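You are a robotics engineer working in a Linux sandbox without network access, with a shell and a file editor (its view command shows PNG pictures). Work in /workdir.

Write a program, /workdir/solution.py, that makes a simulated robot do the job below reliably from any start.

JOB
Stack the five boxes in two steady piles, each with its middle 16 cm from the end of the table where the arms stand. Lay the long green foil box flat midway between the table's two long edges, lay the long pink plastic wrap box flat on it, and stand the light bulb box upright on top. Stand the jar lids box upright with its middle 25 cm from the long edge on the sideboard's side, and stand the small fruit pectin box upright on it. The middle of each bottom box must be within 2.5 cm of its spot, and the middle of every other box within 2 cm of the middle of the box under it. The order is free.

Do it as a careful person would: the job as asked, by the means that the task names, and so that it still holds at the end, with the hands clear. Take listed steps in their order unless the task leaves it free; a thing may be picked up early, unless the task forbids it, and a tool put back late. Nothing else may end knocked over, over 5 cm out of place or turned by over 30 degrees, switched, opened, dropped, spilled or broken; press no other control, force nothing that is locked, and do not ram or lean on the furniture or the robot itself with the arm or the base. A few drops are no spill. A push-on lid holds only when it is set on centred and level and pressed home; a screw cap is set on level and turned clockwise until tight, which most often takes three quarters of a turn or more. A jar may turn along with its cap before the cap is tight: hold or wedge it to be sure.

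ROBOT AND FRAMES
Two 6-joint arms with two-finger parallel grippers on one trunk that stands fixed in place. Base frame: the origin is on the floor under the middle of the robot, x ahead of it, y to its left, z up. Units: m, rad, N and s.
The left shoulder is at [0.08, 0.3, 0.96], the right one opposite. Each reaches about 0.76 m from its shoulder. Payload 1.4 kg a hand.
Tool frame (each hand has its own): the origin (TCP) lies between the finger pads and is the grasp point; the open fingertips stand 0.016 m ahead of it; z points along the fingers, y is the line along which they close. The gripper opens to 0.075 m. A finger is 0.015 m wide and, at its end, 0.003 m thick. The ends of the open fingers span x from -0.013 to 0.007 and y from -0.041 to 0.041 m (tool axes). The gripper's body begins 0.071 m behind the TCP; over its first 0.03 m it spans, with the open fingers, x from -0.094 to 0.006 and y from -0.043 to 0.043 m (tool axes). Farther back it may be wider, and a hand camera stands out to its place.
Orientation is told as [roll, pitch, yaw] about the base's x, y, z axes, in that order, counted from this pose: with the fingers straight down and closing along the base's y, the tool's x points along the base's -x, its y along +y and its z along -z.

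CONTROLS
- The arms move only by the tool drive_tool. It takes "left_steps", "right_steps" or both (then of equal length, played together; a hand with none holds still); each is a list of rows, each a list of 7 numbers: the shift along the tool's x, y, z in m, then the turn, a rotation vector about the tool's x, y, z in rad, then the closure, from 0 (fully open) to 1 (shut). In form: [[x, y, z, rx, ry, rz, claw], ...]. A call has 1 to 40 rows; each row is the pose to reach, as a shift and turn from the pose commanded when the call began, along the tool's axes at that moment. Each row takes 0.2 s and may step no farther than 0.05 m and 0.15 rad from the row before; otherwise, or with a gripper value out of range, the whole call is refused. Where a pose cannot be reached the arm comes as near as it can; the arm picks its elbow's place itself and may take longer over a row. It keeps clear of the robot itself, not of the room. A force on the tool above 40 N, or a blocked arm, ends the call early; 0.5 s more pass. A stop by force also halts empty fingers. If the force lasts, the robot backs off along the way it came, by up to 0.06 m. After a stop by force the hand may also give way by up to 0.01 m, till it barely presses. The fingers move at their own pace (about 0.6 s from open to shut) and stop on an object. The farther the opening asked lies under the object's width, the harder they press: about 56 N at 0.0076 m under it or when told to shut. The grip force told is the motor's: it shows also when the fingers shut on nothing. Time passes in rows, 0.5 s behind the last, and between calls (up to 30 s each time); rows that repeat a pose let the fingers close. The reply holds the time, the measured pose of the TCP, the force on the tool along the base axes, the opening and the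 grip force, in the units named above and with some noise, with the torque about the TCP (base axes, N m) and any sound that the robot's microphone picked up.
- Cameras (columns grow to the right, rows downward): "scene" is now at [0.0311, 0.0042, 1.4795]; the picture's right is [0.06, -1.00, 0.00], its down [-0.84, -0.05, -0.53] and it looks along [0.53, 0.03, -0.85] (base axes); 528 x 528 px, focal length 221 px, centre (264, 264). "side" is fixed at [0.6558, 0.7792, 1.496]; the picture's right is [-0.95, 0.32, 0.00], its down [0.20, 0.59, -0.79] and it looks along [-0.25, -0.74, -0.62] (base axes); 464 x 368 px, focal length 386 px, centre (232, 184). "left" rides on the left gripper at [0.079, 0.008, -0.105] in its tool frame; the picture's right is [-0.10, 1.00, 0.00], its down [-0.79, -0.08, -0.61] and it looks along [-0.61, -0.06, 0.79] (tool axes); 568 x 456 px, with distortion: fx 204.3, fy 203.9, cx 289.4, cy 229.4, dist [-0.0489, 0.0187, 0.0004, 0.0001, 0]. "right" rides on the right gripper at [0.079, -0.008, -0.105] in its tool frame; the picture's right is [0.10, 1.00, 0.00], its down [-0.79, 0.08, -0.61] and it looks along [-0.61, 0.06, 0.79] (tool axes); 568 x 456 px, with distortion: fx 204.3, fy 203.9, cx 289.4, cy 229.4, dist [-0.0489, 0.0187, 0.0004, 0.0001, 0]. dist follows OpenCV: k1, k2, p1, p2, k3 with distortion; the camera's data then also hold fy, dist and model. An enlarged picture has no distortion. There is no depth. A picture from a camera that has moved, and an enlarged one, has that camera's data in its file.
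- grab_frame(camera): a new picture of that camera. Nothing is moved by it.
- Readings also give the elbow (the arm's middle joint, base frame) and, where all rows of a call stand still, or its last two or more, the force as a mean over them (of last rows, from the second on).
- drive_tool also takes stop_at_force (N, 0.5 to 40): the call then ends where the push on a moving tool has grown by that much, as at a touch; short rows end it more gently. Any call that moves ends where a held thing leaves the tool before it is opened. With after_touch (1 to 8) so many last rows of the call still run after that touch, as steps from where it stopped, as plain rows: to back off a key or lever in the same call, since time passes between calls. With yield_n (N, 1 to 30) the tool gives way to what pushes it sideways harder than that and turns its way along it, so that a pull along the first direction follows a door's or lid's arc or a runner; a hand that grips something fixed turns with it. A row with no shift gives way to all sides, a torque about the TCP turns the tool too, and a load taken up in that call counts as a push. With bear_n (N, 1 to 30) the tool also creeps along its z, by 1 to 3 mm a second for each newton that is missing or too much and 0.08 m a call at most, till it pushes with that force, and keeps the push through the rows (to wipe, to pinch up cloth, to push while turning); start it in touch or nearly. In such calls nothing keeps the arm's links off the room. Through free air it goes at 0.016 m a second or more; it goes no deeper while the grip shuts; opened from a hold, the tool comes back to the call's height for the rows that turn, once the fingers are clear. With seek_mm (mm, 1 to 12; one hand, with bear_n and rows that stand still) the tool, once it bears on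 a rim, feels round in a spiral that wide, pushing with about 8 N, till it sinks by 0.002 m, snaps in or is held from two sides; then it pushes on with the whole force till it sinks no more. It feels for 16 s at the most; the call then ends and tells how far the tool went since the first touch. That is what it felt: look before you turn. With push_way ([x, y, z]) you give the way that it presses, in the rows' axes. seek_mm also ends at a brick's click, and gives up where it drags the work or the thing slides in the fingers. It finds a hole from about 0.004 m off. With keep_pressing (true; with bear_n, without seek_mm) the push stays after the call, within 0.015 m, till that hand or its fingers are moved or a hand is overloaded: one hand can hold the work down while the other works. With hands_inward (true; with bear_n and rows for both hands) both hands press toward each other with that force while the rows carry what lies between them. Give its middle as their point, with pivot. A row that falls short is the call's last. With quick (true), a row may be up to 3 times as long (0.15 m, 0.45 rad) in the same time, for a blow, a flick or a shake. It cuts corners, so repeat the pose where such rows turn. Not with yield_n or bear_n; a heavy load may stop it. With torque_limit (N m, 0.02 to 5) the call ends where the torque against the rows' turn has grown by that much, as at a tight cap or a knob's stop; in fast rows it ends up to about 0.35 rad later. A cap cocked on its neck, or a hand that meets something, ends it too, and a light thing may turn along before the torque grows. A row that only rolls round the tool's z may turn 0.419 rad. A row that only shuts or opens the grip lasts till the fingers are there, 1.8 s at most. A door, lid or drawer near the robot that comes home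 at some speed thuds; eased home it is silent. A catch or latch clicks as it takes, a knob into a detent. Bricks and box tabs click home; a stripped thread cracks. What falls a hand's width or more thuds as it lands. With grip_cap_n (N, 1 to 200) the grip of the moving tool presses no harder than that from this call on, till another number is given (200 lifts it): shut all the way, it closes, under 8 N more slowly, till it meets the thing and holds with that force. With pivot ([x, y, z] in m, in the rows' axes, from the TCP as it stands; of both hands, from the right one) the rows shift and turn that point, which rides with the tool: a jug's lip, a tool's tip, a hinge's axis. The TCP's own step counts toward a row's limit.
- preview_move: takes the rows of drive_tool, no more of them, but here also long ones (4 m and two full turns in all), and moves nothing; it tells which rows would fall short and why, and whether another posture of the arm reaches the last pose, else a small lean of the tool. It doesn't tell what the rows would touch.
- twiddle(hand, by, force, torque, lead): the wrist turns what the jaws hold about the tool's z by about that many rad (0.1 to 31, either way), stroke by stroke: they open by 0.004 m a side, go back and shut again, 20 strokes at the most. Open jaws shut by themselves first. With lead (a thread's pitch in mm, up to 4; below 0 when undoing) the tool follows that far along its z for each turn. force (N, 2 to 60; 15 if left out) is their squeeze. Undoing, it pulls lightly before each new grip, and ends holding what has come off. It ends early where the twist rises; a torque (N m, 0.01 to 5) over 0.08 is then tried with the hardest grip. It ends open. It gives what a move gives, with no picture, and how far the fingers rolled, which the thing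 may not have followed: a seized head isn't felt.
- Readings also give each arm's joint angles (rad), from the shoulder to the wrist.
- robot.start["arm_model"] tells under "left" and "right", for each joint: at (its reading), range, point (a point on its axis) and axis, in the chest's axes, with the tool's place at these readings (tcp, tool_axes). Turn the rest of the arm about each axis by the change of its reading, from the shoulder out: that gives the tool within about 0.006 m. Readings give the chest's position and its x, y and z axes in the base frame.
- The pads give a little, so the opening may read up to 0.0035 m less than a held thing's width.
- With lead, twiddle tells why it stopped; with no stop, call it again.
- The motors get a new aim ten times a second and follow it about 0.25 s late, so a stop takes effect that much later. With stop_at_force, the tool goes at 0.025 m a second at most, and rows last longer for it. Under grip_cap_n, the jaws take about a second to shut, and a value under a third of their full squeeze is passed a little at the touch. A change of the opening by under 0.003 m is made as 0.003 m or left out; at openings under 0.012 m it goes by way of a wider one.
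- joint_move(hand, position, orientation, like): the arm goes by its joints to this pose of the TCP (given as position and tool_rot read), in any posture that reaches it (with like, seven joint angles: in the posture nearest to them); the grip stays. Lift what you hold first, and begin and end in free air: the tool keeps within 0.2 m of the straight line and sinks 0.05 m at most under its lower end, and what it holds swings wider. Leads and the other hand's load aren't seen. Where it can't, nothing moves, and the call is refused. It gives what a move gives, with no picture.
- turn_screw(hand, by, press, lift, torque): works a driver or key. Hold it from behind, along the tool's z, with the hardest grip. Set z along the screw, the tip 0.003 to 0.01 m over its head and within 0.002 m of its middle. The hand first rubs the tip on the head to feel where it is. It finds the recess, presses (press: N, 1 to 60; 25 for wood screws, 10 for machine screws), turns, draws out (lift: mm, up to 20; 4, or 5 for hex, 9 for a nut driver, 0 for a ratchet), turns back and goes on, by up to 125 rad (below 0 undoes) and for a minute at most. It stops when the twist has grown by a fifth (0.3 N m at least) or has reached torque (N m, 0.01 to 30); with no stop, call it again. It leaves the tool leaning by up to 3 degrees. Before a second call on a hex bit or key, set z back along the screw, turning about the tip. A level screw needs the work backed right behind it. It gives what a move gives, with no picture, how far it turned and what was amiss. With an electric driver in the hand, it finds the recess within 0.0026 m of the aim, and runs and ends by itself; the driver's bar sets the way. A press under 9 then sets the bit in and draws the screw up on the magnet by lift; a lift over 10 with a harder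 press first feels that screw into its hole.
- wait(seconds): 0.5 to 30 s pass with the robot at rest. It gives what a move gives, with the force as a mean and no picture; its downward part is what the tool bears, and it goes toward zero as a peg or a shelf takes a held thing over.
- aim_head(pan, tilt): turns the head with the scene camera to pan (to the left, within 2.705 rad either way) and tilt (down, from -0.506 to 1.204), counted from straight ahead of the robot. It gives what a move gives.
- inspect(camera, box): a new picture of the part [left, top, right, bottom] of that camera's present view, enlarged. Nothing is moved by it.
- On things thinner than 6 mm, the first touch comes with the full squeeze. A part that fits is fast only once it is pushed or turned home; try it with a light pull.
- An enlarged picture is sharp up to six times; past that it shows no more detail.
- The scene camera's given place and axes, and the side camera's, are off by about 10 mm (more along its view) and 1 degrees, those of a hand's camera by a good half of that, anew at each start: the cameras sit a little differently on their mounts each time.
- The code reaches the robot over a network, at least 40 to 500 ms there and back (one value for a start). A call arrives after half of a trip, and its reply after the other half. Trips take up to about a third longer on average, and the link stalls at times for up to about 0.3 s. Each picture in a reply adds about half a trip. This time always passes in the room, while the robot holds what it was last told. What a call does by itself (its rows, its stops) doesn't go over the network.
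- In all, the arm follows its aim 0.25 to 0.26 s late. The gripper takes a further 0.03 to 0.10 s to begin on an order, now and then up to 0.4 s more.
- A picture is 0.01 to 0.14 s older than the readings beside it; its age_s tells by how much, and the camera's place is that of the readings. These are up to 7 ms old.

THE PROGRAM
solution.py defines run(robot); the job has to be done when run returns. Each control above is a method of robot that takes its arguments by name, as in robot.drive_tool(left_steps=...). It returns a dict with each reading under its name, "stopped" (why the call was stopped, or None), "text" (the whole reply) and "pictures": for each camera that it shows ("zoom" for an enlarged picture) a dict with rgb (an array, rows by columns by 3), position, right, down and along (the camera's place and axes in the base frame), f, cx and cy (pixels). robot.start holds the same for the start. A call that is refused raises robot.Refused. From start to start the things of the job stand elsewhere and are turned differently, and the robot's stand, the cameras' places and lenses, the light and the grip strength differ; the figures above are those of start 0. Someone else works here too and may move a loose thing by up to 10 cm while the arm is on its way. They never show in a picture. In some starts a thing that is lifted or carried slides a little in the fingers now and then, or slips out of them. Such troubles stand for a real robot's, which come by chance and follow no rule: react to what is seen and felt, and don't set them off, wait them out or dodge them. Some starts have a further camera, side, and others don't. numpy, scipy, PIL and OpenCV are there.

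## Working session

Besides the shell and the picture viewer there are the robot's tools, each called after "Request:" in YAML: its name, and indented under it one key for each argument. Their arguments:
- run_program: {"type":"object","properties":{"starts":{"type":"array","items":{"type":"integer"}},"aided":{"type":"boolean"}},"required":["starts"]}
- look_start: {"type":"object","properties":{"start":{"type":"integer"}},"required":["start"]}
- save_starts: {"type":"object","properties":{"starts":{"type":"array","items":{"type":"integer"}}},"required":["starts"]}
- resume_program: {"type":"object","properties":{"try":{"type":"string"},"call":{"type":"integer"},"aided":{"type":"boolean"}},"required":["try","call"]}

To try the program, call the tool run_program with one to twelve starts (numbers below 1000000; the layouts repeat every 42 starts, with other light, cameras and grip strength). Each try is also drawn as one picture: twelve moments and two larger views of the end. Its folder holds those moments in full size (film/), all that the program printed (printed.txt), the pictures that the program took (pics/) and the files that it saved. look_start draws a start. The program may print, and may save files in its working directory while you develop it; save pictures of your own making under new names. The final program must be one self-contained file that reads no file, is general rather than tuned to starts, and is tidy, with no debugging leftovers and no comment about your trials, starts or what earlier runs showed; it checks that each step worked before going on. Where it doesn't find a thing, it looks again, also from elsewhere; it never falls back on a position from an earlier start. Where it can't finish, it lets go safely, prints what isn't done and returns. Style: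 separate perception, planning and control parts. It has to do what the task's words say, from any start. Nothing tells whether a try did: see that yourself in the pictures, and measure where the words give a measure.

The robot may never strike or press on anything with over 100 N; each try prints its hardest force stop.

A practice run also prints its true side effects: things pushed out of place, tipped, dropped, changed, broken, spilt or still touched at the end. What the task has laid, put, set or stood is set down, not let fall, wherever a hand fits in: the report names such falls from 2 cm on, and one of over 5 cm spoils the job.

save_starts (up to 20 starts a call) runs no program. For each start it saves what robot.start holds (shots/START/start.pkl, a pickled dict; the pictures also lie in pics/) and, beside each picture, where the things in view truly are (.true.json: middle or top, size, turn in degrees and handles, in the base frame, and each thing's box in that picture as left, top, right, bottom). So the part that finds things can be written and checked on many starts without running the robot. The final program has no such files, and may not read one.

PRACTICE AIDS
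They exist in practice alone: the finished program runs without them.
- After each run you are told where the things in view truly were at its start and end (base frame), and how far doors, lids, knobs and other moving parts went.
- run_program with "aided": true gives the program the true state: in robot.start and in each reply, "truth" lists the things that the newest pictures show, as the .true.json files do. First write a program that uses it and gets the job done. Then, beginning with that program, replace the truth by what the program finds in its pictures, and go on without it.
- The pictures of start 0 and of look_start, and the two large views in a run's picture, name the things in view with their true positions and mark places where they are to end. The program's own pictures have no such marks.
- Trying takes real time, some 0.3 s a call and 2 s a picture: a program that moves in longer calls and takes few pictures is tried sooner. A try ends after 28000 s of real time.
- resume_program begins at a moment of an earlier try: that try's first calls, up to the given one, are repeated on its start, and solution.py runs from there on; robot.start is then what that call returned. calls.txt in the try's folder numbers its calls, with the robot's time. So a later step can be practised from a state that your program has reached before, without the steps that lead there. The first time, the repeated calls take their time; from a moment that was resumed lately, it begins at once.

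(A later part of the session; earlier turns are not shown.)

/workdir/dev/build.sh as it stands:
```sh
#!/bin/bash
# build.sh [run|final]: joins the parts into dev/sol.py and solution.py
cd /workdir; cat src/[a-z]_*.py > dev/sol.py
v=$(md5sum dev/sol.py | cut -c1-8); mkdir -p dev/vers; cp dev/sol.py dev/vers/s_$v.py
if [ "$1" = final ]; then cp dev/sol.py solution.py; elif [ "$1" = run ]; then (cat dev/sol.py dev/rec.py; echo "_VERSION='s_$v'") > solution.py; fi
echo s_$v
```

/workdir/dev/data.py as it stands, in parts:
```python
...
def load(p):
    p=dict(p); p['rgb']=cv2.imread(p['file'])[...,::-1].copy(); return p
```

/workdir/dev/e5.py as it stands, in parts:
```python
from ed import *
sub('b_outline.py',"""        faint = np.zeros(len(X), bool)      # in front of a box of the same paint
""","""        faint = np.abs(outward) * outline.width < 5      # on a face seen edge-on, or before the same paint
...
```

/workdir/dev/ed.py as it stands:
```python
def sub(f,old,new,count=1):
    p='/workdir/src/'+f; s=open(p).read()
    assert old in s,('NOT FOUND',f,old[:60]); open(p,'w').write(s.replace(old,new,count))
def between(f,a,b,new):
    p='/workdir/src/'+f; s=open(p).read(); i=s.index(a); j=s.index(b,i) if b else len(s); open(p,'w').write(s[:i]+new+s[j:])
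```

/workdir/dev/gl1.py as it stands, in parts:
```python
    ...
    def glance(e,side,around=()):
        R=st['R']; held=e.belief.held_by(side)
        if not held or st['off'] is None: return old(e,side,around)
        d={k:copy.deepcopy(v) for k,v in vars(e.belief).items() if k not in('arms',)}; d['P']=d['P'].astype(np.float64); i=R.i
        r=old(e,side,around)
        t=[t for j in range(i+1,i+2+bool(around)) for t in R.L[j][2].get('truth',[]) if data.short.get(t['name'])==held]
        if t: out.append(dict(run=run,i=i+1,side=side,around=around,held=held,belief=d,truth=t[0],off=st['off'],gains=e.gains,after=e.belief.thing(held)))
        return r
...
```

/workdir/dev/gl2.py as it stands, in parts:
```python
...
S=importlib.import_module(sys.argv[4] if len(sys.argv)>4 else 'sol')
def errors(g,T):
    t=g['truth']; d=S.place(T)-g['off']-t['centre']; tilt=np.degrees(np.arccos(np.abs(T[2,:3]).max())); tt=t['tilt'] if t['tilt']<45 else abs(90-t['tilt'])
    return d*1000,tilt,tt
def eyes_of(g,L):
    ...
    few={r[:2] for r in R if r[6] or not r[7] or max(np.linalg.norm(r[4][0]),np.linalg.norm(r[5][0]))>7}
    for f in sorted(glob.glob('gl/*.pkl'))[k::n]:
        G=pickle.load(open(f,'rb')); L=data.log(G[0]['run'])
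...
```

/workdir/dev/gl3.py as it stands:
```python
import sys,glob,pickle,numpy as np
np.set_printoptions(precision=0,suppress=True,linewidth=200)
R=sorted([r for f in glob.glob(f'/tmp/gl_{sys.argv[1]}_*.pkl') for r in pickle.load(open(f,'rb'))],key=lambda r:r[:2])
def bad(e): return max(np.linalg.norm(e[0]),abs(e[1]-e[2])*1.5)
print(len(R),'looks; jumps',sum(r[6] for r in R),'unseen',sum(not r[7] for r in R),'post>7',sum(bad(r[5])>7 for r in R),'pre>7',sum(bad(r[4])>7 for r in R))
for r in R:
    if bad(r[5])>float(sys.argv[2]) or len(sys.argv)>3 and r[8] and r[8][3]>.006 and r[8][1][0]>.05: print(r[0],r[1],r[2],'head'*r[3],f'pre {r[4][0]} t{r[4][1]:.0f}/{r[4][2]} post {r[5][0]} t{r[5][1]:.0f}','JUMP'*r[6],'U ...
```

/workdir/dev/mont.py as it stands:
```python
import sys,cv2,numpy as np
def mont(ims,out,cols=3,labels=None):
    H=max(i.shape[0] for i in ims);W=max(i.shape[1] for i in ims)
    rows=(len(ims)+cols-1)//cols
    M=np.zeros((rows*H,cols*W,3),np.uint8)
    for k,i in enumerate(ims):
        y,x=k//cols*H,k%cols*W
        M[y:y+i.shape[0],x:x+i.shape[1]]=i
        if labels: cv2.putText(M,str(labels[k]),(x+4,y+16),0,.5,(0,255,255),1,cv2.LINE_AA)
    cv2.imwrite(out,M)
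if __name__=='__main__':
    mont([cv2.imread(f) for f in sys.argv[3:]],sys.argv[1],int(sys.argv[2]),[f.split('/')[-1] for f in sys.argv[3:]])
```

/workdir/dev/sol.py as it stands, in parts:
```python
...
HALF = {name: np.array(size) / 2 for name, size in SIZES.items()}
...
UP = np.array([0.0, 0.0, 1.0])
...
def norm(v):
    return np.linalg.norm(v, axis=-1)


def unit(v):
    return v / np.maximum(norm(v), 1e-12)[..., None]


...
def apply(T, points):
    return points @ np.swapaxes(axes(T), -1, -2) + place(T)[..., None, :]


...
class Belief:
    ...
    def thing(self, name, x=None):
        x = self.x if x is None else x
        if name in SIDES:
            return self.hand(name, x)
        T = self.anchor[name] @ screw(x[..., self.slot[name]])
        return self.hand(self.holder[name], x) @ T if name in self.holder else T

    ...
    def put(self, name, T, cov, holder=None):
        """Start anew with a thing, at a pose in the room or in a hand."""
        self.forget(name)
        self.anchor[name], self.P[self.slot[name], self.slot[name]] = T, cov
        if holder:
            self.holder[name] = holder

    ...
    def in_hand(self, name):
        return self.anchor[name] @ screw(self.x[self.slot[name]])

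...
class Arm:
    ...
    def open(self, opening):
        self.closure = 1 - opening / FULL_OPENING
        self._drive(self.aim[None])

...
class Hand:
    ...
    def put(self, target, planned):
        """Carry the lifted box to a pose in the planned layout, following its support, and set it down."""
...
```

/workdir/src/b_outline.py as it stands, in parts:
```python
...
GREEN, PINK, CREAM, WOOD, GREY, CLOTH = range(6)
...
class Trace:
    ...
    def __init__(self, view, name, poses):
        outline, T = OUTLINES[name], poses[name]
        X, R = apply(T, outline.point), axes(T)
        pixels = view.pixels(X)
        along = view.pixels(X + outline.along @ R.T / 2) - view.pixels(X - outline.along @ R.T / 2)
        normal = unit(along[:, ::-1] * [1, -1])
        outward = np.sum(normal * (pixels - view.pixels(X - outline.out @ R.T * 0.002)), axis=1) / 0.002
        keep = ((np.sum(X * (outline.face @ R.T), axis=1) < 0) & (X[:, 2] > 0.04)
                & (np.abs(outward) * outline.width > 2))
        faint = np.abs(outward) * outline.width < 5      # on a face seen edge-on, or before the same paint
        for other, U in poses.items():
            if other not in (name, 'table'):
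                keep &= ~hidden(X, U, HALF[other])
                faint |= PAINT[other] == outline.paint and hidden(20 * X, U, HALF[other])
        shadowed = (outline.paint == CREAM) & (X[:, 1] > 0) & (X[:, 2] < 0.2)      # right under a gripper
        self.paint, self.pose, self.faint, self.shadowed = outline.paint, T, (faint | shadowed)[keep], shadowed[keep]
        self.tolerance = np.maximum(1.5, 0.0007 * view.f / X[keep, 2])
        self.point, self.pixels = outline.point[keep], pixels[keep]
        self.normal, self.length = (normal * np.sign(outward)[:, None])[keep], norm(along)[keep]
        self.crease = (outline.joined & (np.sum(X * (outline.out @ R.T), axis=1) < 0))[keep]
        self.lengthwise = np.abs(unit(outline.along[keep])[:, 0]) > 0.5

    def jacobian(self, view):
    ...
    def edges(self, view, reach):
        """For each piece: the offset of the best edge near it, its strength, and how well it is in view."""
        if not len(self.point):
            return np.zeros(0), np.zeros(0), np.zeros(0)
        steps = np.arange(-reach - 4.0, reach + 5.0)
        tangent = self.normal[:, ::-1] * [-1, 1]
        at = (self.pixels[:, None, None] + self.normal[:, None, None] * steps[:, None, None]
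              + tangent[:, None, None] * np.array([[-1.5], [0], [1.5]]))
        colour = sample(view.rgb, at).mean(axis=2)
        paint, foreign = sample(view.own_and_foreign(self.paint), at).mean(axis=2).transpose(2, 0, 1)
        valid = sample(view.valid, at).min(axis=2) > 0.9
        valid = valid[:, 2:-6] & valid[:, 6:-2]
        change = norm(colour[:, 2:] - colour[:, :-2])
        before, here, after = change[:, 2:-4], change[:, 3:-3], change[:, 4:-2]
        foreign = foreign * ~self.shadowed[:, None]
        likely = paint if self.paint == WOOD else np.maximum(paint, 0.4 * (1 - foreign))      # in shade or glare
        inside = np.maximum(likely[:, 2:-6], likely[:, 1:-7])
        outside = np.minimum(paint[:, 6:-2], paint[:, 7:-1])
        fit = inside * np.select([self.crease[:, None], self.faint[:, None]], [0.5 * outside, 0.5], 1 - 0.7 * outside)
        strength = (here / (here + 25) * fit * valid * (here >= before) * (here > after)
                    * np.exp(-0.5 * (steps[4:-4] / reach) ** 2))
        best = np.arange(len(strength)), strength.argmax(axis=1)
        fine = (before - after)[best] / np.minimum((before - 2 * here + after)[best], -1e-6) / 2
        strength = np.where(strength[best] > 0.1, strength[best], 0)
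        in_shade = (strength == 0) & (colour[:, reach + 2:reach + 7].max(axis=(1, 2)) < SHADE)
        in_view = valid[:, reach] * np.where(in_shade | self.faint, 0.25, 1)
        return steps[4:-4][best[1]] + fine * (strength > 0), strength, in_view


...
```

View /workdir/v/m.png

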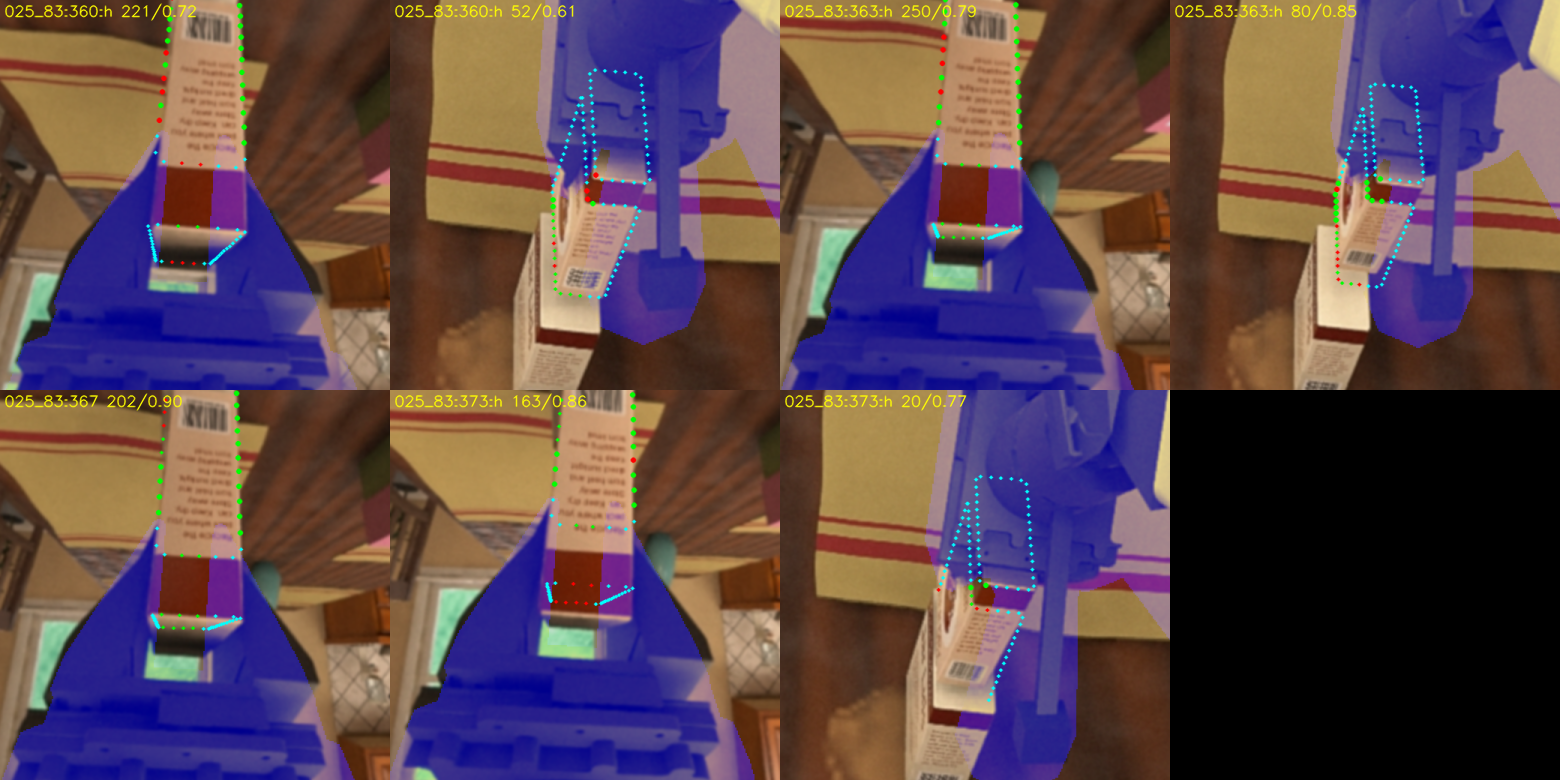

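```bash
cd /workdir/dev; export OMP_NUM_THREADS=1 OPENBLAS_NUM_THREADS=1; cat > /tmp/e.py <<'E'
from ed import *
sub('b_outline.py',"""        shadowed = (outline.paint == CREAM) & (X[:, 1] > 0) & (X[:, 2] < 0.2)      # right under a gripper
        self.paint, self.pose, self.faint, self.shadowed = outline.paint, T, (faint | shadowed)[keep], shadowed[keep]
""","""        if outline.paint == CREAM:      # close to a hand's camera, the far half of the top is in the hand's shadow
            top = outline.face[:, 2] > 0
            keep &= ~(top & (X[:, 2] < 0.2) & (X[:, 2] > X[top, 2].mean()))
        self.paint, self.pose, self.faint = outline.paint, T, faint[keep]
""")
sub('b_outline.py',"""        foreign = foreign * ~self.shadowed[:, None]
""","")
E
PYTHONPATH=. python3 /tmp/e.py; ./build.sh
cat > gl7.py <<'E'
"""gl7.py k n tag module [cream|long]: follows each hold from its first look on, carrying the belief of the held box along"""
import sys,glob,pickle,copy,importlib,numpy as np,data
a=sys.argv[1:]; sys.argv=[sys.argv[0]]+a[:4]
import gl2; S=gl2.S
k,n=int(a[0]),int(a[1]); res=[]; kinds={'cream':('lids','pectin','bulbs'),'long':('foil','wrap'),'pectin':('pectin',)}[a[4]] if len(a)>4 else S.BOXES
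for f in sorted(glob.glob('gl/*.pkl'))[k::n]:
    G=pickle.load(open(f,'rb')); L=data.log(G[0]['run']); last=None
    for g in G:
        if g['held'] not in kinds: continue
        e=gl2.eyes_of(g,L); b=e.belief; h=g['held']; i=b.slot[h]
        if last and last[0]==h and np.array_equal(last[1],g['off']): b.put(h,last[2],last[3],g['side'])
        pre=gl2.errors(g,b.thing(h)); jump=[]; op=b.put; b.put=lambda *a,**k:(jump.append(1),op(*a,**k))
        seen,gone=e.glance(g['side'],g['around']); post=gl2.errors(g,b.thing(h))
        last=h,g['off'],b.in_hand(h),b.P[i,i].copy()
        res.append((g['run'],g['i'],h,bool(g['around']),pre,post,bool(jump),h in seen,None))
pickle.dump(res,open(f'/tmp/gl_{a[2]}_{k}.pkl','wb'))
E
cat > gl8.py <<'E'
import sys,glob,pickle,numpy as np
np.set_printoptions(precision=1,suppress=True,linewidth=200)
for tag in sys.argv[1:]:
    R=[r for f in glob.glob(f'/tmp/gl_{tag}_*.pkl') for r in pickle.load(open(f,'rb'))]
    for n in ('foil','wrap','lids','pectin','bulbs'):
        Q=[r for r in R if r[2]==n]
        if not Q: continue
        d=np.array([[np.linalg.norm(r[5][0][:2]),abs(r[5][0][2]),abs(r[5][1]-r[5][2])] for r in Q])
        print(tag,n,len(Q),'jumps',sum(r[6] for r in Q),'unseen',sum(not r[7] for r in Q),'xy/z/tilt p90',np.percentile(d,90,axis=0),'p98',np.percentile(d,98,axis=0),'max',d.max(axis=0),'n z>5',(d[:,1]>5).sum(),'tilt>4',(d[:,2]>4).sum())
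E
NEW=$(./build.sh); time (python3 gl7.py 0 1 old s_de4a7cd6 pectin & python3 gl7.py 0 1 new $NEW pectin & wait); python3 gl8.py old new
```

```text
s_076e6d04
old pectin 368 jumps 17 unseen 0 xy/z/tilt p90 [2.3 1.7 0.9] p98 [4.5 5.3 4.5] max [ 6.4 10.1  8.5] n z>5 9 tilt>4 10
new pectin 368 jumps 12 unseen 0 xy/z/tilt p90 [2.3 1.5 0.8] p98 [4.3 2.5 1.3] max [ 6.4 10.   5.2] n z>5 1 tilt>4 2
real	5m49.723s
user	11m1.823s
sys	0m7.889s
```

```bash
cd /workdir/dev; export OMP_NUM_THREADS=1 OPENBLAS_NUM_THREADS=1; python3 gl3.py new 6; sed -i "s/'pectin':('pectin',)}/'pectin':('pectin',),'lb':('lids','bulbs')}/" gl7.py; time (python3 gl7.py 0 1 old2 s_de4a7cd6 lb & python3 gl7.py 0 1 new2 s_076e6d04 lb & wait); python3 gl8.py old2 new2; python3 gl3.py new2 8
```

```text
368 looks; jumps 12 unseen 0 post>7 4 pre>7 15
014_start32 204 pectin head pre [ 1.  2. -2.] t9/3 post [ 1. -1. -2.] t8  
023_start68 226 pectin head pre [ 4.  2. -8.] t10/9 post [ -2.  -0. -10.] t10  
023_start69 215 pectin head pre [-4.  3.  8.] t0/2 post [-5.  4.  4.] t2  
025_start83 373 pectin head pre [ 3.  2. -2.] t12/6 post [ 1.  0. -1.] t11  
Still running in the background as job /tmp/bash_jobs.1000/31b325e3d377 (pid 9976).
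```

```bash
tail -n +6 /tmp/bash_jobs.1000/31b325e3d377/stdout
```

```text
old2 lids 272 jumps 7 unseen 0 xy/z/tilt p90 [2.9 1.9 0.8] p98 [4.3 2.6 0.9] max [16.8 11.5  3.1] n z>5 3 tilt>4 0
old2 bulbs 392 jumps 12 unseen 9 xy/z/tilt p90 [6.1 2.1 0.7] p98 [7.3 2.6 0.8] max [8.7 3.  1. ] n z>5 0 tilt>4 0
new2 lids 272 jumps 7 unseen 0 xy/z/tilt p90 [2.9 1.8 0.8] p98 [4.2 2.4 1.1] max [16.8 11.5  3.1] n z>5 2 tilt>4 0
new2 bulbs 392 jumps 12 unseen 27 xy/z/tilt p90 [5.9 1.8 0.8] p98 [7.8 2.5 0.9] max [8.7 3.1 1.1] n z>5 0 tilt>4 0
664 looks; jumps 19 unseen 27 post>7 15 pre>7 40
014_start28 125 lids head pre [21.  8. 15.] t0/4 post [17.  3. 11.] t1  
022_start60 242 bulbs head pre [-8. -2.  0.] t0/0 post [-8. -2.  0.] t0  
022_start60 251 bulbs head pre [-8. -1. -0.] t2/0 post [-8. -1.  0.] t1  
023_start69 265 bulbs head pre [ 8.  2. -2.] t0/0 post [ 8.  2. -2.] t0  
023_start69 269 bulbs  pre [ 7.  3. -2.] t1/1 post [ 7.  3. -2.] t1  
023_start69 274 bulbs head pre [ 9.  3. -2.] t2/0 post [ 8.  3. -2.] t0  
```

```bash
cd /workdir/dev; export OMP_NUM_THREADS=1 OPENBLAS_NUM_THREADS=1; python3 - <<'E'
import glob,pickle
for t in('old2','new2'):
    R=[r for f in glob.glob(f'/tmp/gl_{t}_*.pkl') for r in pickle.load(open(f,'rb'))]
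    print(t,[r[0].replace('start','')+':'+str(r[1])+':h'*r[3] for r in R if not r[7]])
E
python3 gl4.py $(python3 - <<'E'
import glob,pickle
R=[r for f in glob.glob(f'/tmp/gl_new2_*.pkl') for r in pickle.load(open(f,'rb'))]
seen=set(); o=[]
for r in sorted(R,key=lambda r:not r[3]):
    if not r[7] and r[0] not in seen: seen.add(r[0]); o.append(r[0].replace('start','')+':'+str(r[1])+':h'*r[3])
print(*o[:9])
E
)
```

```text
old2 ['014_28:203', '014_31:239', '014_35:200', '022_54:263', '022_65:316', '023_55:329', '024_75:243', '024_80:213', '024_82:270']
new2 ['014_28:203', '014_31:239', '014_35:200', '014_37:203', '014_39:228', '014_45:230', '021_43:254', '021_53:228', '022_19:256', '022_54:263', '022_57:246', '022_58:269', '022_60:245', '022_62:289', '022_65:316', '023_19:269', '023_55:329', '023_73:255', '024_75:243', '024_77:222', '024_78:247', '024_80:213', '024_82:270', '024_83:239', '024_85:228', '025_77:378', '025_83:406']
```

View /workdir/v/m.png

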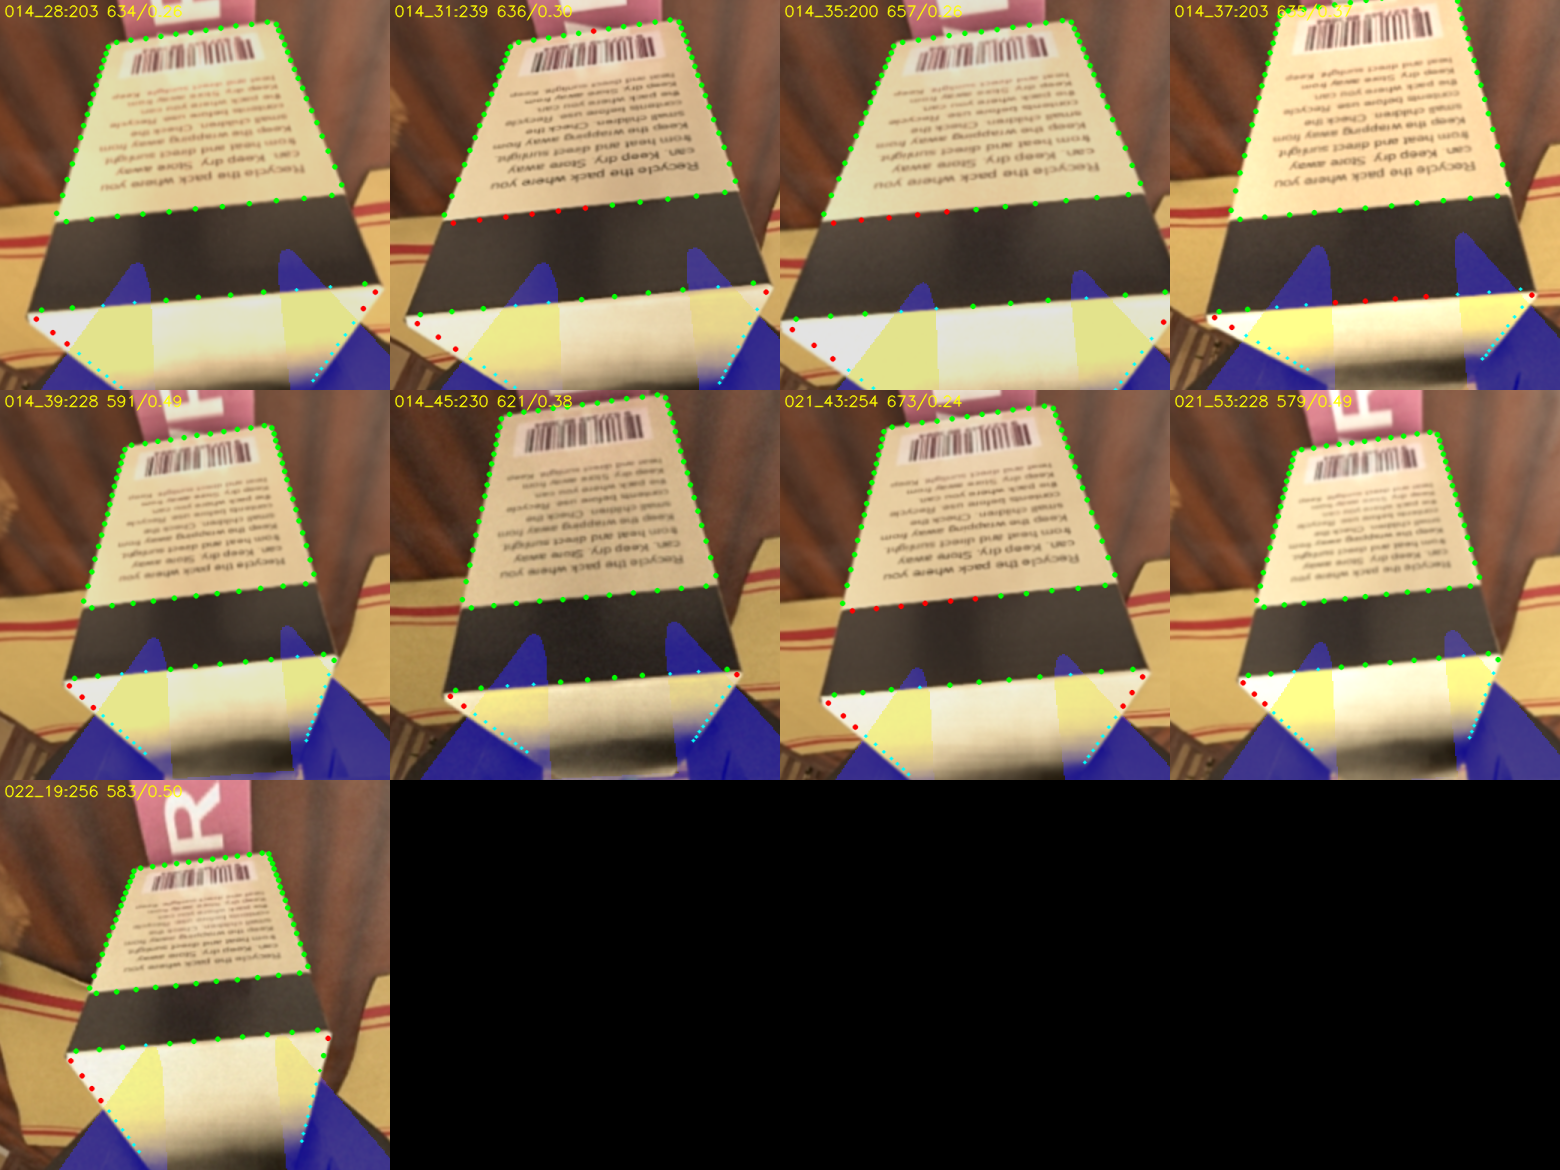

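```bash
cd /workdir/dev; export OMP_NUM_THREADS=1 OPENBLAS_NUM_THREADS=1; cat > /tmp/e.py <<'E'
from ed import *
sub('b_outline.py',"""        if outline.paint == CREAM:      # close to a hand's camera, the far half of the top is in the hand's shadow
            top = outline.face[:, 2] > 0
            keep &= ~(top & (X[:, 2] < 0.2) & (X[:, 2] > X[top, 2].mean()))
""","""        under_hand = (outline.paint == CREAM) & (outline.face[:, 2] > 0) & (X[:, 2] < 0.2)
        if under_hand.any():      # the far half of such a top lies in the hand's shadow
            keep &= ~under_hand | (X[:, 2] < apply(T, HALF[name] * UP[None])[0, 2])
""")
sub('b_outline.py',"""        self.lengthwise = np.abs(unit(outline.along[keep])[:, 0]) > 0.5
""","""        self.lengthwise = ((np.abs(unit(outline.along)[:, 0]) > 0.5) & ~under_hand)[keep]
""")
E
PYTHONPATH=. python3 /tmp/e.py; NEW=$(./build.sh run); echo $NEW; (timeout 570 python3 gl7.py 0 2 new3 $NEW cream & timeout 570 python3 gl7.py 1 2 new3 $NEW cream & wait);  python3 gl8.py new3; python3 gl3.py new3 8
```

```text
s_a5378c4e
new3 lids 272 jumps 7 unseen 0 xy/z/tilt p90 [2.9 1.8 0.8] p98 [4.2 2.4 1.1] max [16.8 11.5  3.1] n z>5 1 tilt>4 0
new3 pectin 368 jumps 12 unseen 0 xy/z/tilt p90 [2.3 1.5 0.8] p98 [4.3 2.5 1.2] max [ 6.4 10.   5.2] n z>5 1 tilt>4 2
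new3 bulbs 392 jumps 11 unseen 1 xy/z/tilt p90 [6.1 2.3 0.6] p98 [7.3 2.8 0.8] max [8.7 3.2 1.1] n z>5 0 tilt>4 0
1032 looks; jumps 30 unseen 1 post>7 27 pre>7 64
014_start28 125 lids head pre [21.  8. 15.] t0/4 post [17.  3. 11.] t1  
023_start19 276 bulbs head pre [ 9.  2. -2.] t0/0 post [ 8.  1. -2.] t1  
023_start68 226 pectin head pre [ 4.  2. -8.] t10/9 post [ -2.  -0. -10.] t10  
023_start69 265 bulbs head pre [ 8.  2. -2.] t0/0 post [ 8.  2. -2.] t0  
023_start69 269 bulbs  pre [ 7.  3. -2.] t1/1 post [ 7.  3. -2.] t1  
023_start69 274 bulbs head pre [ 9.  3. -2.] t2/0 post [ 8.  3. -2.] t0  
```

Request:
run_program:
  starts: [86,87,88,89,90,91,92,93,94,95,96,97]
  aided: true

```text
start 86: the program ran to its end; ended at 489 s after 283 calls; force stops 0; side effects: none; picture: runs/026_start86/film.png
truly, at the start (base frame, m): box of aluminum foil middle [0.636, 0.025, 0.785], turned 90.0 degrees; dining table top [1.2, 0.1, 0.76], turned 90.0 degrees; box of plastic wrap middle [0.587, 0.129, 0.785], turned 90.0 degrees; box of light bulbs middle [0.531, 0.341, 0.817], turned 90.0 degrees; box of jar lids middle [0.577, -0.202, 0.805], turned 90.0 degrees; box of fruit pectin middle [0.403, -0.258, 0.81], turned 180.0 degrees
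truly, at the end (base frame, m): box of aluminum foil middle [0.515, 0.098, 0.785], turned 90.0 degrees; box of plastic wrap middle [0.515, 0.098, 0.835], turned 90.0 degrees; box of light bulbs middle [0.514, 0.098, 0.917], turned -1.0 degrees; box of jar lids middle [0.512, -0.126, 0.805], turned 0.0 degrees; box of fruit pectin middle [0.512, -0.123, 0.9], turned 180.0 degrees
Planning anew: the wrap box has been moved.
Both piles stand.
[dev] real 547s cpu 65s sim 488s calls 283 pics 131

start 87: the program ran to its end; ended at 422 s after 259 calls; force stops 0; side effects: none; picture: runs/026_start87/film.png
truly, at the start (base frame, m): box of aluminum foil middle [0.615, -0.102, 0.788], turned 88.0 degrees; box of plastic wrap middle [0.516, 0.111, 0.785], turned 90.0 degrees; box of light bulbs middle [0.452, 0.333, 0.817], turned 90.0 degrees; box of jar lids middle [0.526, -0.264, 0.805], turned 90.0 degrees; box of fruit pectin middle [0.393, -0.14, 0.81], turned 180.0 degrees
truly, at the end (base frame, m): box of aluminum foil middle [0.509, 0.1, 0.785], turned 90.0 degrees; box of plastic wrap middle [0.51, 0.1, 0.835], turned 90.0 degrees; box of light bulbs middle [0.509, 0.1, 0.917], turned 0.0 degrees; box of jar lids middle [0.512, -0.126, 0.805], turned 0.0 degrees; box of fruit pectin middle [0.511, -0.126, 0.9], turned -180.0 degrees
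Both piles stand.
[dev] real 555s cpu 64s sim 421s calls 259 pics 121

start 88: the program ran to its end; ended at 449 s after 272 calls; force stops 0; side effects: none; picture: runs/026_start88/film.png
truly, at the start (base frame, m): box of aluminum foil middle [0.672, 0.08, 0.785], turned 90.0 degrees; box of plastic wrap middle [0.668, 0.216, 0.785], turned 90.0 degrees; box of light bulbs middle [0.525, 0.524, 0.817], turned 90.0 degrees; box of jar lids middle [0.555, -0.2, 0.805], turned 90.0 degrees; box of fruit pectin middle [0.445, -0.205, 0.81], turned 180.0 degrees
truly, at the end (base frame, m): box of aluminum foil middle [0.562, 0.15, 0.785], turned 90.0 degrees; box of plastic wrap middle [0.563, 0.151, 0.835], turned 90.0 degrees; box of light bulbs middle [0.563, 0.15, 0.917], turned 0.0 degrees; box of jar lids middle [0.559, -0.078, 0.805], turned 0.0 degrees; box of fruit pectin middle [0.557, -0.078, 0.9], turned -179.0 degrees
Both piles stand.
[dev] real 519s cpu 70s sim 448s calls 272 pics 122

start 89: the program ran to its end; ended at 489 s after 279 calls; force stops 0; side effects: none; picture: runs/026_start89/film.png
truly, at the start (base frame, m): box of aluminum foil middle [0.563, -0.099, 0.787], turned 91.0 degrees; box of plastic wrap middle [0.582, 0.137, 0.785], turned 90.0 degrees; box of light bulbs middle [0.509, 0.346, 0.817], turned 90.0 degrees; box of jar lids middle [0.618, -0.355, 0.805], turned 90.0 degrees; box of fruit pectin middle [0.467, -0.298, 0.81], turned 180.0 degrees
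truly, at the end (base frame, m): box of aluminum foil middle [0.561, 0.052, 0.785], turned 90.0 degrees; box of plastic wrap middle [0.561, 0.052, 0.835], turned 90.0 degrees; box of light bulbs middle [0.559, 0.052, 0.917], turned 0.0 degrees; box of jar lids middle [0.561, -0.179, 0.805], turned -180.0 degrees; box of fruit pectin middle [0.562, -0.179, 0.9], turned -179.0 degrees
Planning anew: the bulbs box has been moved.
Both piles stand.
[dev] real 573s cpu 72s sim 488s calls 279 pics 131

start 90: the program ran to its end; ended at 422 s after 260 calls; force stops 0; side effects: none; picture: runs/026_start90/film.png
truly, at the start (base frame, m): box of aluminum foil middle [0.547, 0.008, 0.785], turned 90.0 degrees; box of plastic wrap middle [0.554, 0.166, 0.785], turned 90.0 degrees; box of light bulbs middle [0.419, 0.441, 0.817], turned 90.0 degrees; box of jar lids middle [0.44, -0.307, 0.805], turned 90.0 degrees; box of fruit pectin middle [0.504, -0.207, 0.81], turned 180.0 degrees
truly, at the end (base frame, m): box of aluminum foil middle [0.511, 0.098, 0.785], turned 90.0 degrees; box of plastic wrap middle [0.512, 0.097, 0.835], turned 90.0 degrees; box of light bulbs middle [0.509, 0.097, 0.917], turned 0.0 degrees; box of jar lids middle [0.513, -0.129, 0.805], turned 0.0 degrees; box of fruit pectin middle [0.513, -0.127, 0.9], turned -179.0 degrees
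Both piles stand.
[dev] real 526s cpu 73s sim 421s calls 260 pics 121

start 91: the program ran to its end; ended at 432 s after 265 calls; force stops 0; side effects: none; picture: runs/026_start91/film.png
truly, at the start (base frame, m): box of aluminum foil middle [0.639, 0.007, 0.787], turned 94.0 degrees; box of plastic wrap middle [0.569, 0.127, 0.785], turned 90.0 degrees; box of light bulbs middle [0.499, 0.409, 0.817], turned 90.0 degrees; box of jar lids middle [0.517, -0.248, 0.805], turned 90.0 degrees; box of fruit pectin middle [0.446, -0.078, 0.81], turned 180.0 degrees
truly, at the end (base frame, m): box of aluminum foil middle [0.563, 0.15, 0.785], turned 90.0 degrees; box of plastic wrap middle [0.564, 0.15, 0.835], turned 90.0 degrees; box of light bulbs middle [0.563, 0.149, 0.917], turned 0.0 degrees; box of jar lids middle [0.564, -0.081, 0.805], turned 0.0 degrees; box of fruit pectin middle [0.564, -0.081, 0.9], turned 180.0 degrees
Both piles stand.
[dev] real 539s cpu 62s sim 430s calls 265 pics 121

start 92: the program ran to its end; ended at 579 s after 302 calls; force stops 0; side effects: none; picture: runs/026_start92/film.png
truly, at the start (base frame, m): box of aluminum foil middle [0.583, -0.104, 0.788], turned 90.0 degrees; box of plastic wrap middle [0.609, 0.14, 0.785], turned 90.0 degrees; box of light bulbs middle [0.429, 0.422, 0.817], turned 90.0 degrees; box of jar lids middle [0.45, -0.248, 0.805], turned 90.0 degrees; box of fruit pectin middle [0.38, -0.174, 0.81], turned 180.0 degrees
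truly, at the end (base frame, m): box of aluminum foil middle [0.51, 0.099, 0.785], turned 90.0 degrees; box of plastic wrap middle [0.511, 0.1, 0.835], turned 90.0 degrees; box of light bulbs middle [0.511, 0.098, 0.917], turned 0.0 degrees; box of jar lids middle [0.508, -0.13, 0.805], turned -180.0 degrees; box of fruit pectin middle [0.507, -0.13, 0.9], turned -180.0 degrees
Planning anew: the wrap box has been moved.
Planning anew: the lids box has slid too far in the fingers.
Both piles stand.
[dev] real 660s cpu 75s sim 577s calls 302 pics 145

start 93: the program ran to its end; ended at 484 s after 315 calls; force stops 0; side effects: none; picture: runs/026_start93/film.png
truly, at the start (base frame, m): box of aluminum foil middle [0.528, 0.037, 0.785], turned 90.0 degrees; dining table top [1.25, 0.15, 0.76], turned 90.0 degrees; box of plastic wrap middle [0.634, 0.152, 0.785], turned 90.0 degrees; box of light bulbs middle [0.613, 0.536, 0.817], turned 90.0 degrees; box of jar lids middle [0.607, -0.254, 0.805], turned 90.0 degrees; box of fruit pectin middle [0.473, -0.191, 0.81], turned 180.0 degrees
truly, at the end (base frame, m): box of aluminum foil middle [0.559, 0.148, 0.785], turned 90.0 degrees; box of plastic wrap middle [0.557, 0.148, 0.835], turned 90.0 degrees; box of light bulbs middle [0.557, 0.147, 0.917], turned 0.0 degrees; box of jar lids middle [0.556, -0.08, 0.805], turned 0.0 degrees; box of fruit pectin middle [0.555, -0.079, 0.9], turned 179.0 degrees
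Both piles stand.
[dev] real 580s cpu 78s sim 483s calls 315 pics 143

start 94: the program ran to its end; ended at 443 s after 260 calls; force stops 0; side effects: none; picture: runs/026_start94/film.png
truly, at the start (base frame, m): box of aluminum foil middle [0.568, -0.005, 0.785], turned 90.0 degrees; box of plastic wrap middle [0.537, 0.117, 0.785], turned 90.0 degrees; box of light bulbs middle [0.422, 0.361, 0.817], turned 90.0 degrees; box of jar lids middle [0.479, -0.222, 0.805], turned 90.0 degrees; box of fruit pectin middle [0.38, -0.148, 0.81], turned 180.0 degrees
truly, at the end (base frame, m): box of aluminum foil middle [0.511, 0.099, 0.785], turned 90.0 degrees; box of plastic wrap middle [0.512, 0.1, 0.835], turned 90.0 degrees; box of light bulbs middle [0.513, 0.099, 0.917], turned 0.0 degrees; box of jar lids middle [0.509, -0.131, 0.805], turned 1.0 degrees; box of fruit pectin middle [0.508, -0.129, 0.9], turned -180.0 degrees
Both piles stand.
[dev] real 535s cpu 63s sim 442s calls 260 pics 121

start 95: the program ran to its end; ended at 423 s after 230 calls; force stops 0; side effects: none; picture: runs/026_start95/film.png
truly, at the start (base frame, m): box of aluminum foil middle [0.626, 0.086, 0.785], turned 90.0 degrees; box of plastic wrap middle [0.648, 0.247, 0.785], turned 90.0 degrees; box of light bulbs middle [0.41, 0.481, 0.817], turned 90.0 degrees; box of jar lids middle [0.463, -0.267, 0.805], turned 90.0 degrees; box of fruit pectin middle [0.459, -0.152, 0.81], turned 180.0 degrees
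truly, at the end (base frame, m): box of aluminum foil middle [0.512, 0.15, 0.785], turned 90.0 degrees; box of plastic wrap middle [0.512, 0.15, 0.835], turned 90.0 degrees; box of light bulbs middle [0.511, 0.15, 0.917], turned 0.0 degrees; box of jar lids middle [0.509, -0.081, 0.805], turned 180.0 degrees; box of fruit pectin middle [0.508, -0.082, 0.9], turned -180.0 degrees
Both piles stand.
[dev] real 515s cpu 58s sim 421s calls 230 pics 114

start 96: the program ran to its end; ended at 355 s after 220 calls; force stops 0; side effects: none; picture: runs/026_start96/film.png
truly, at the start (base frame, m): box of aluminum foil middle [0.559, 0.062, 0.785], turned 90.0 degrees; box of plastic wrap middle [0.411, 0.212, 0.785], turned 90.0 degrees; box of light bulbs middle [0.468, 0.371, 0.817], turned 90.0 degrees; box of jar lids middle [0.525, -0.263, 0.805], turned 90.0 degrees; box of fruit pectin middle [0.367, -0.263, 0.81], turned 180.0 degrees; woven placemat middle [0.769, -0.2, 0.762], its own corners [[0.984, -0.358, 0.763], [0.987, -0.057, 0.763], [0.564, -0.049, 0.762], [0.561, -0.349, 0.763]], 100% lying open; woven placemat middle [0.769, 0.4, 0.762], its own corners [[0.984, 0.242, 0.762], [0.987, 0.542, 0.762], [0.564, 0.551, 0.762], [0.561, 0.251, 0.764]], 100% lying open
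truly, at the end (base frame, m): box of aluminum foil middle [0.461, 0.099, 0.785], turned 90.0 degrees; box of plastic wrap middle [0.46, 0.099, 0.835], turned 90.0 degrees; box of light bulbs middle [0.459, 0.098, 0.917], turned 0.0 degrees; box of jar lids middle [0.459, -0.13, 0.805], turned 0.0 degrees; box of fruit pectin middle [0.458, -0.13, 0.9], turned -180.0 degrees
Both piles stand.
[dev] real 446s cpu 54s sim 354s calls 220 pics 107

start 97: the program ran to its end; ended at 450 s after 280 calls; force stops 0; side effects: none; picture: runs/026_start97/film.png
truly, at the start (base frame, m): box of aluminum foil middle [0.527, 0.049, 0.785], turned 90.0 degrees; box of plastic wrap middle [0.57, 0.119, 0.785], turned 90.0 degrees; box of light bulbs middle [0.447, 0.399, 0.817], turned 90.0 degrees; box of jar lids middle [0.515, -0.258, 0.805], turned 90.0 degrees; box of fruit pectin middle [0.349, -0.167, 0.81], turned 180.0 degrees; woven placemat middle [0.769, -0.25, 0.762], its own corners [[0.984, -0.408, 0.763], [0.987, -0.107, 0.763], [0.564, -0.099, 0.762], [0.561, -0.399, 0.763]], 100% lying open; woven placemat middle [0.769, 0.35, 0.762], its own corners [[0.984, 0.192, 0.762], [0.987, 0.492, 0.762], [0.564, 0.501, 0.762], [0.561, 0.201, 0.764]], 100% lying open
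truly, at the end (base frame, m): box of aluminum foil middle [0.46, 0.049, 0.785], turned 90.0 degrees; box of plastic wrap middle [0.462, 0.048, 0.835], turned 90.0 degrees; box of light bulbs middle [0.46, 0.048, 0.917], turned 0.0 degrees; box of jar lids middle [0.459, -0.179, 0.805], turned 0.0 degrees; box of fruit pectin middle [0.458, -0.178, 0.9], turned -179.0 degrees
Planning anew: the foil box has been moved.
Both piles stand.
[dev] real 553s cpu 77s sim 449s calls 280 pics 129
```

```bash
cd /workdir && wc -l src/*.py && cat dev/build.sh && ls runs | tail -3
```

```text
   370 src/a_geometry.py
   327 src/b_outline.py
   187 src/c_belief.py
   323 src/d_eyes.py
   495 src/e_plan.py
   461 src/f_control.py
  2163 total
#!/bin/bash
# build.sh [run|final]: joins the parts into dev/sol.py and solution.py
cd /workdir; cat src/[a-z]_*.py > dev/sol.py
v=$(md5sum dev/sol.py | cut -c1-8); mkdir -p dev/vers; cp dev/sol.py dev/vers/s_$v.py
if [ "$1" = final ]; then cp dev/sol.py solution.py; elif [ "$1" = run ]; then (cat dev/sol.py dev/rec.py; echo "_VERSION='s_$v'") > solution.py; fi
echo s_$v
026_start95
026_start96
026_start97
```

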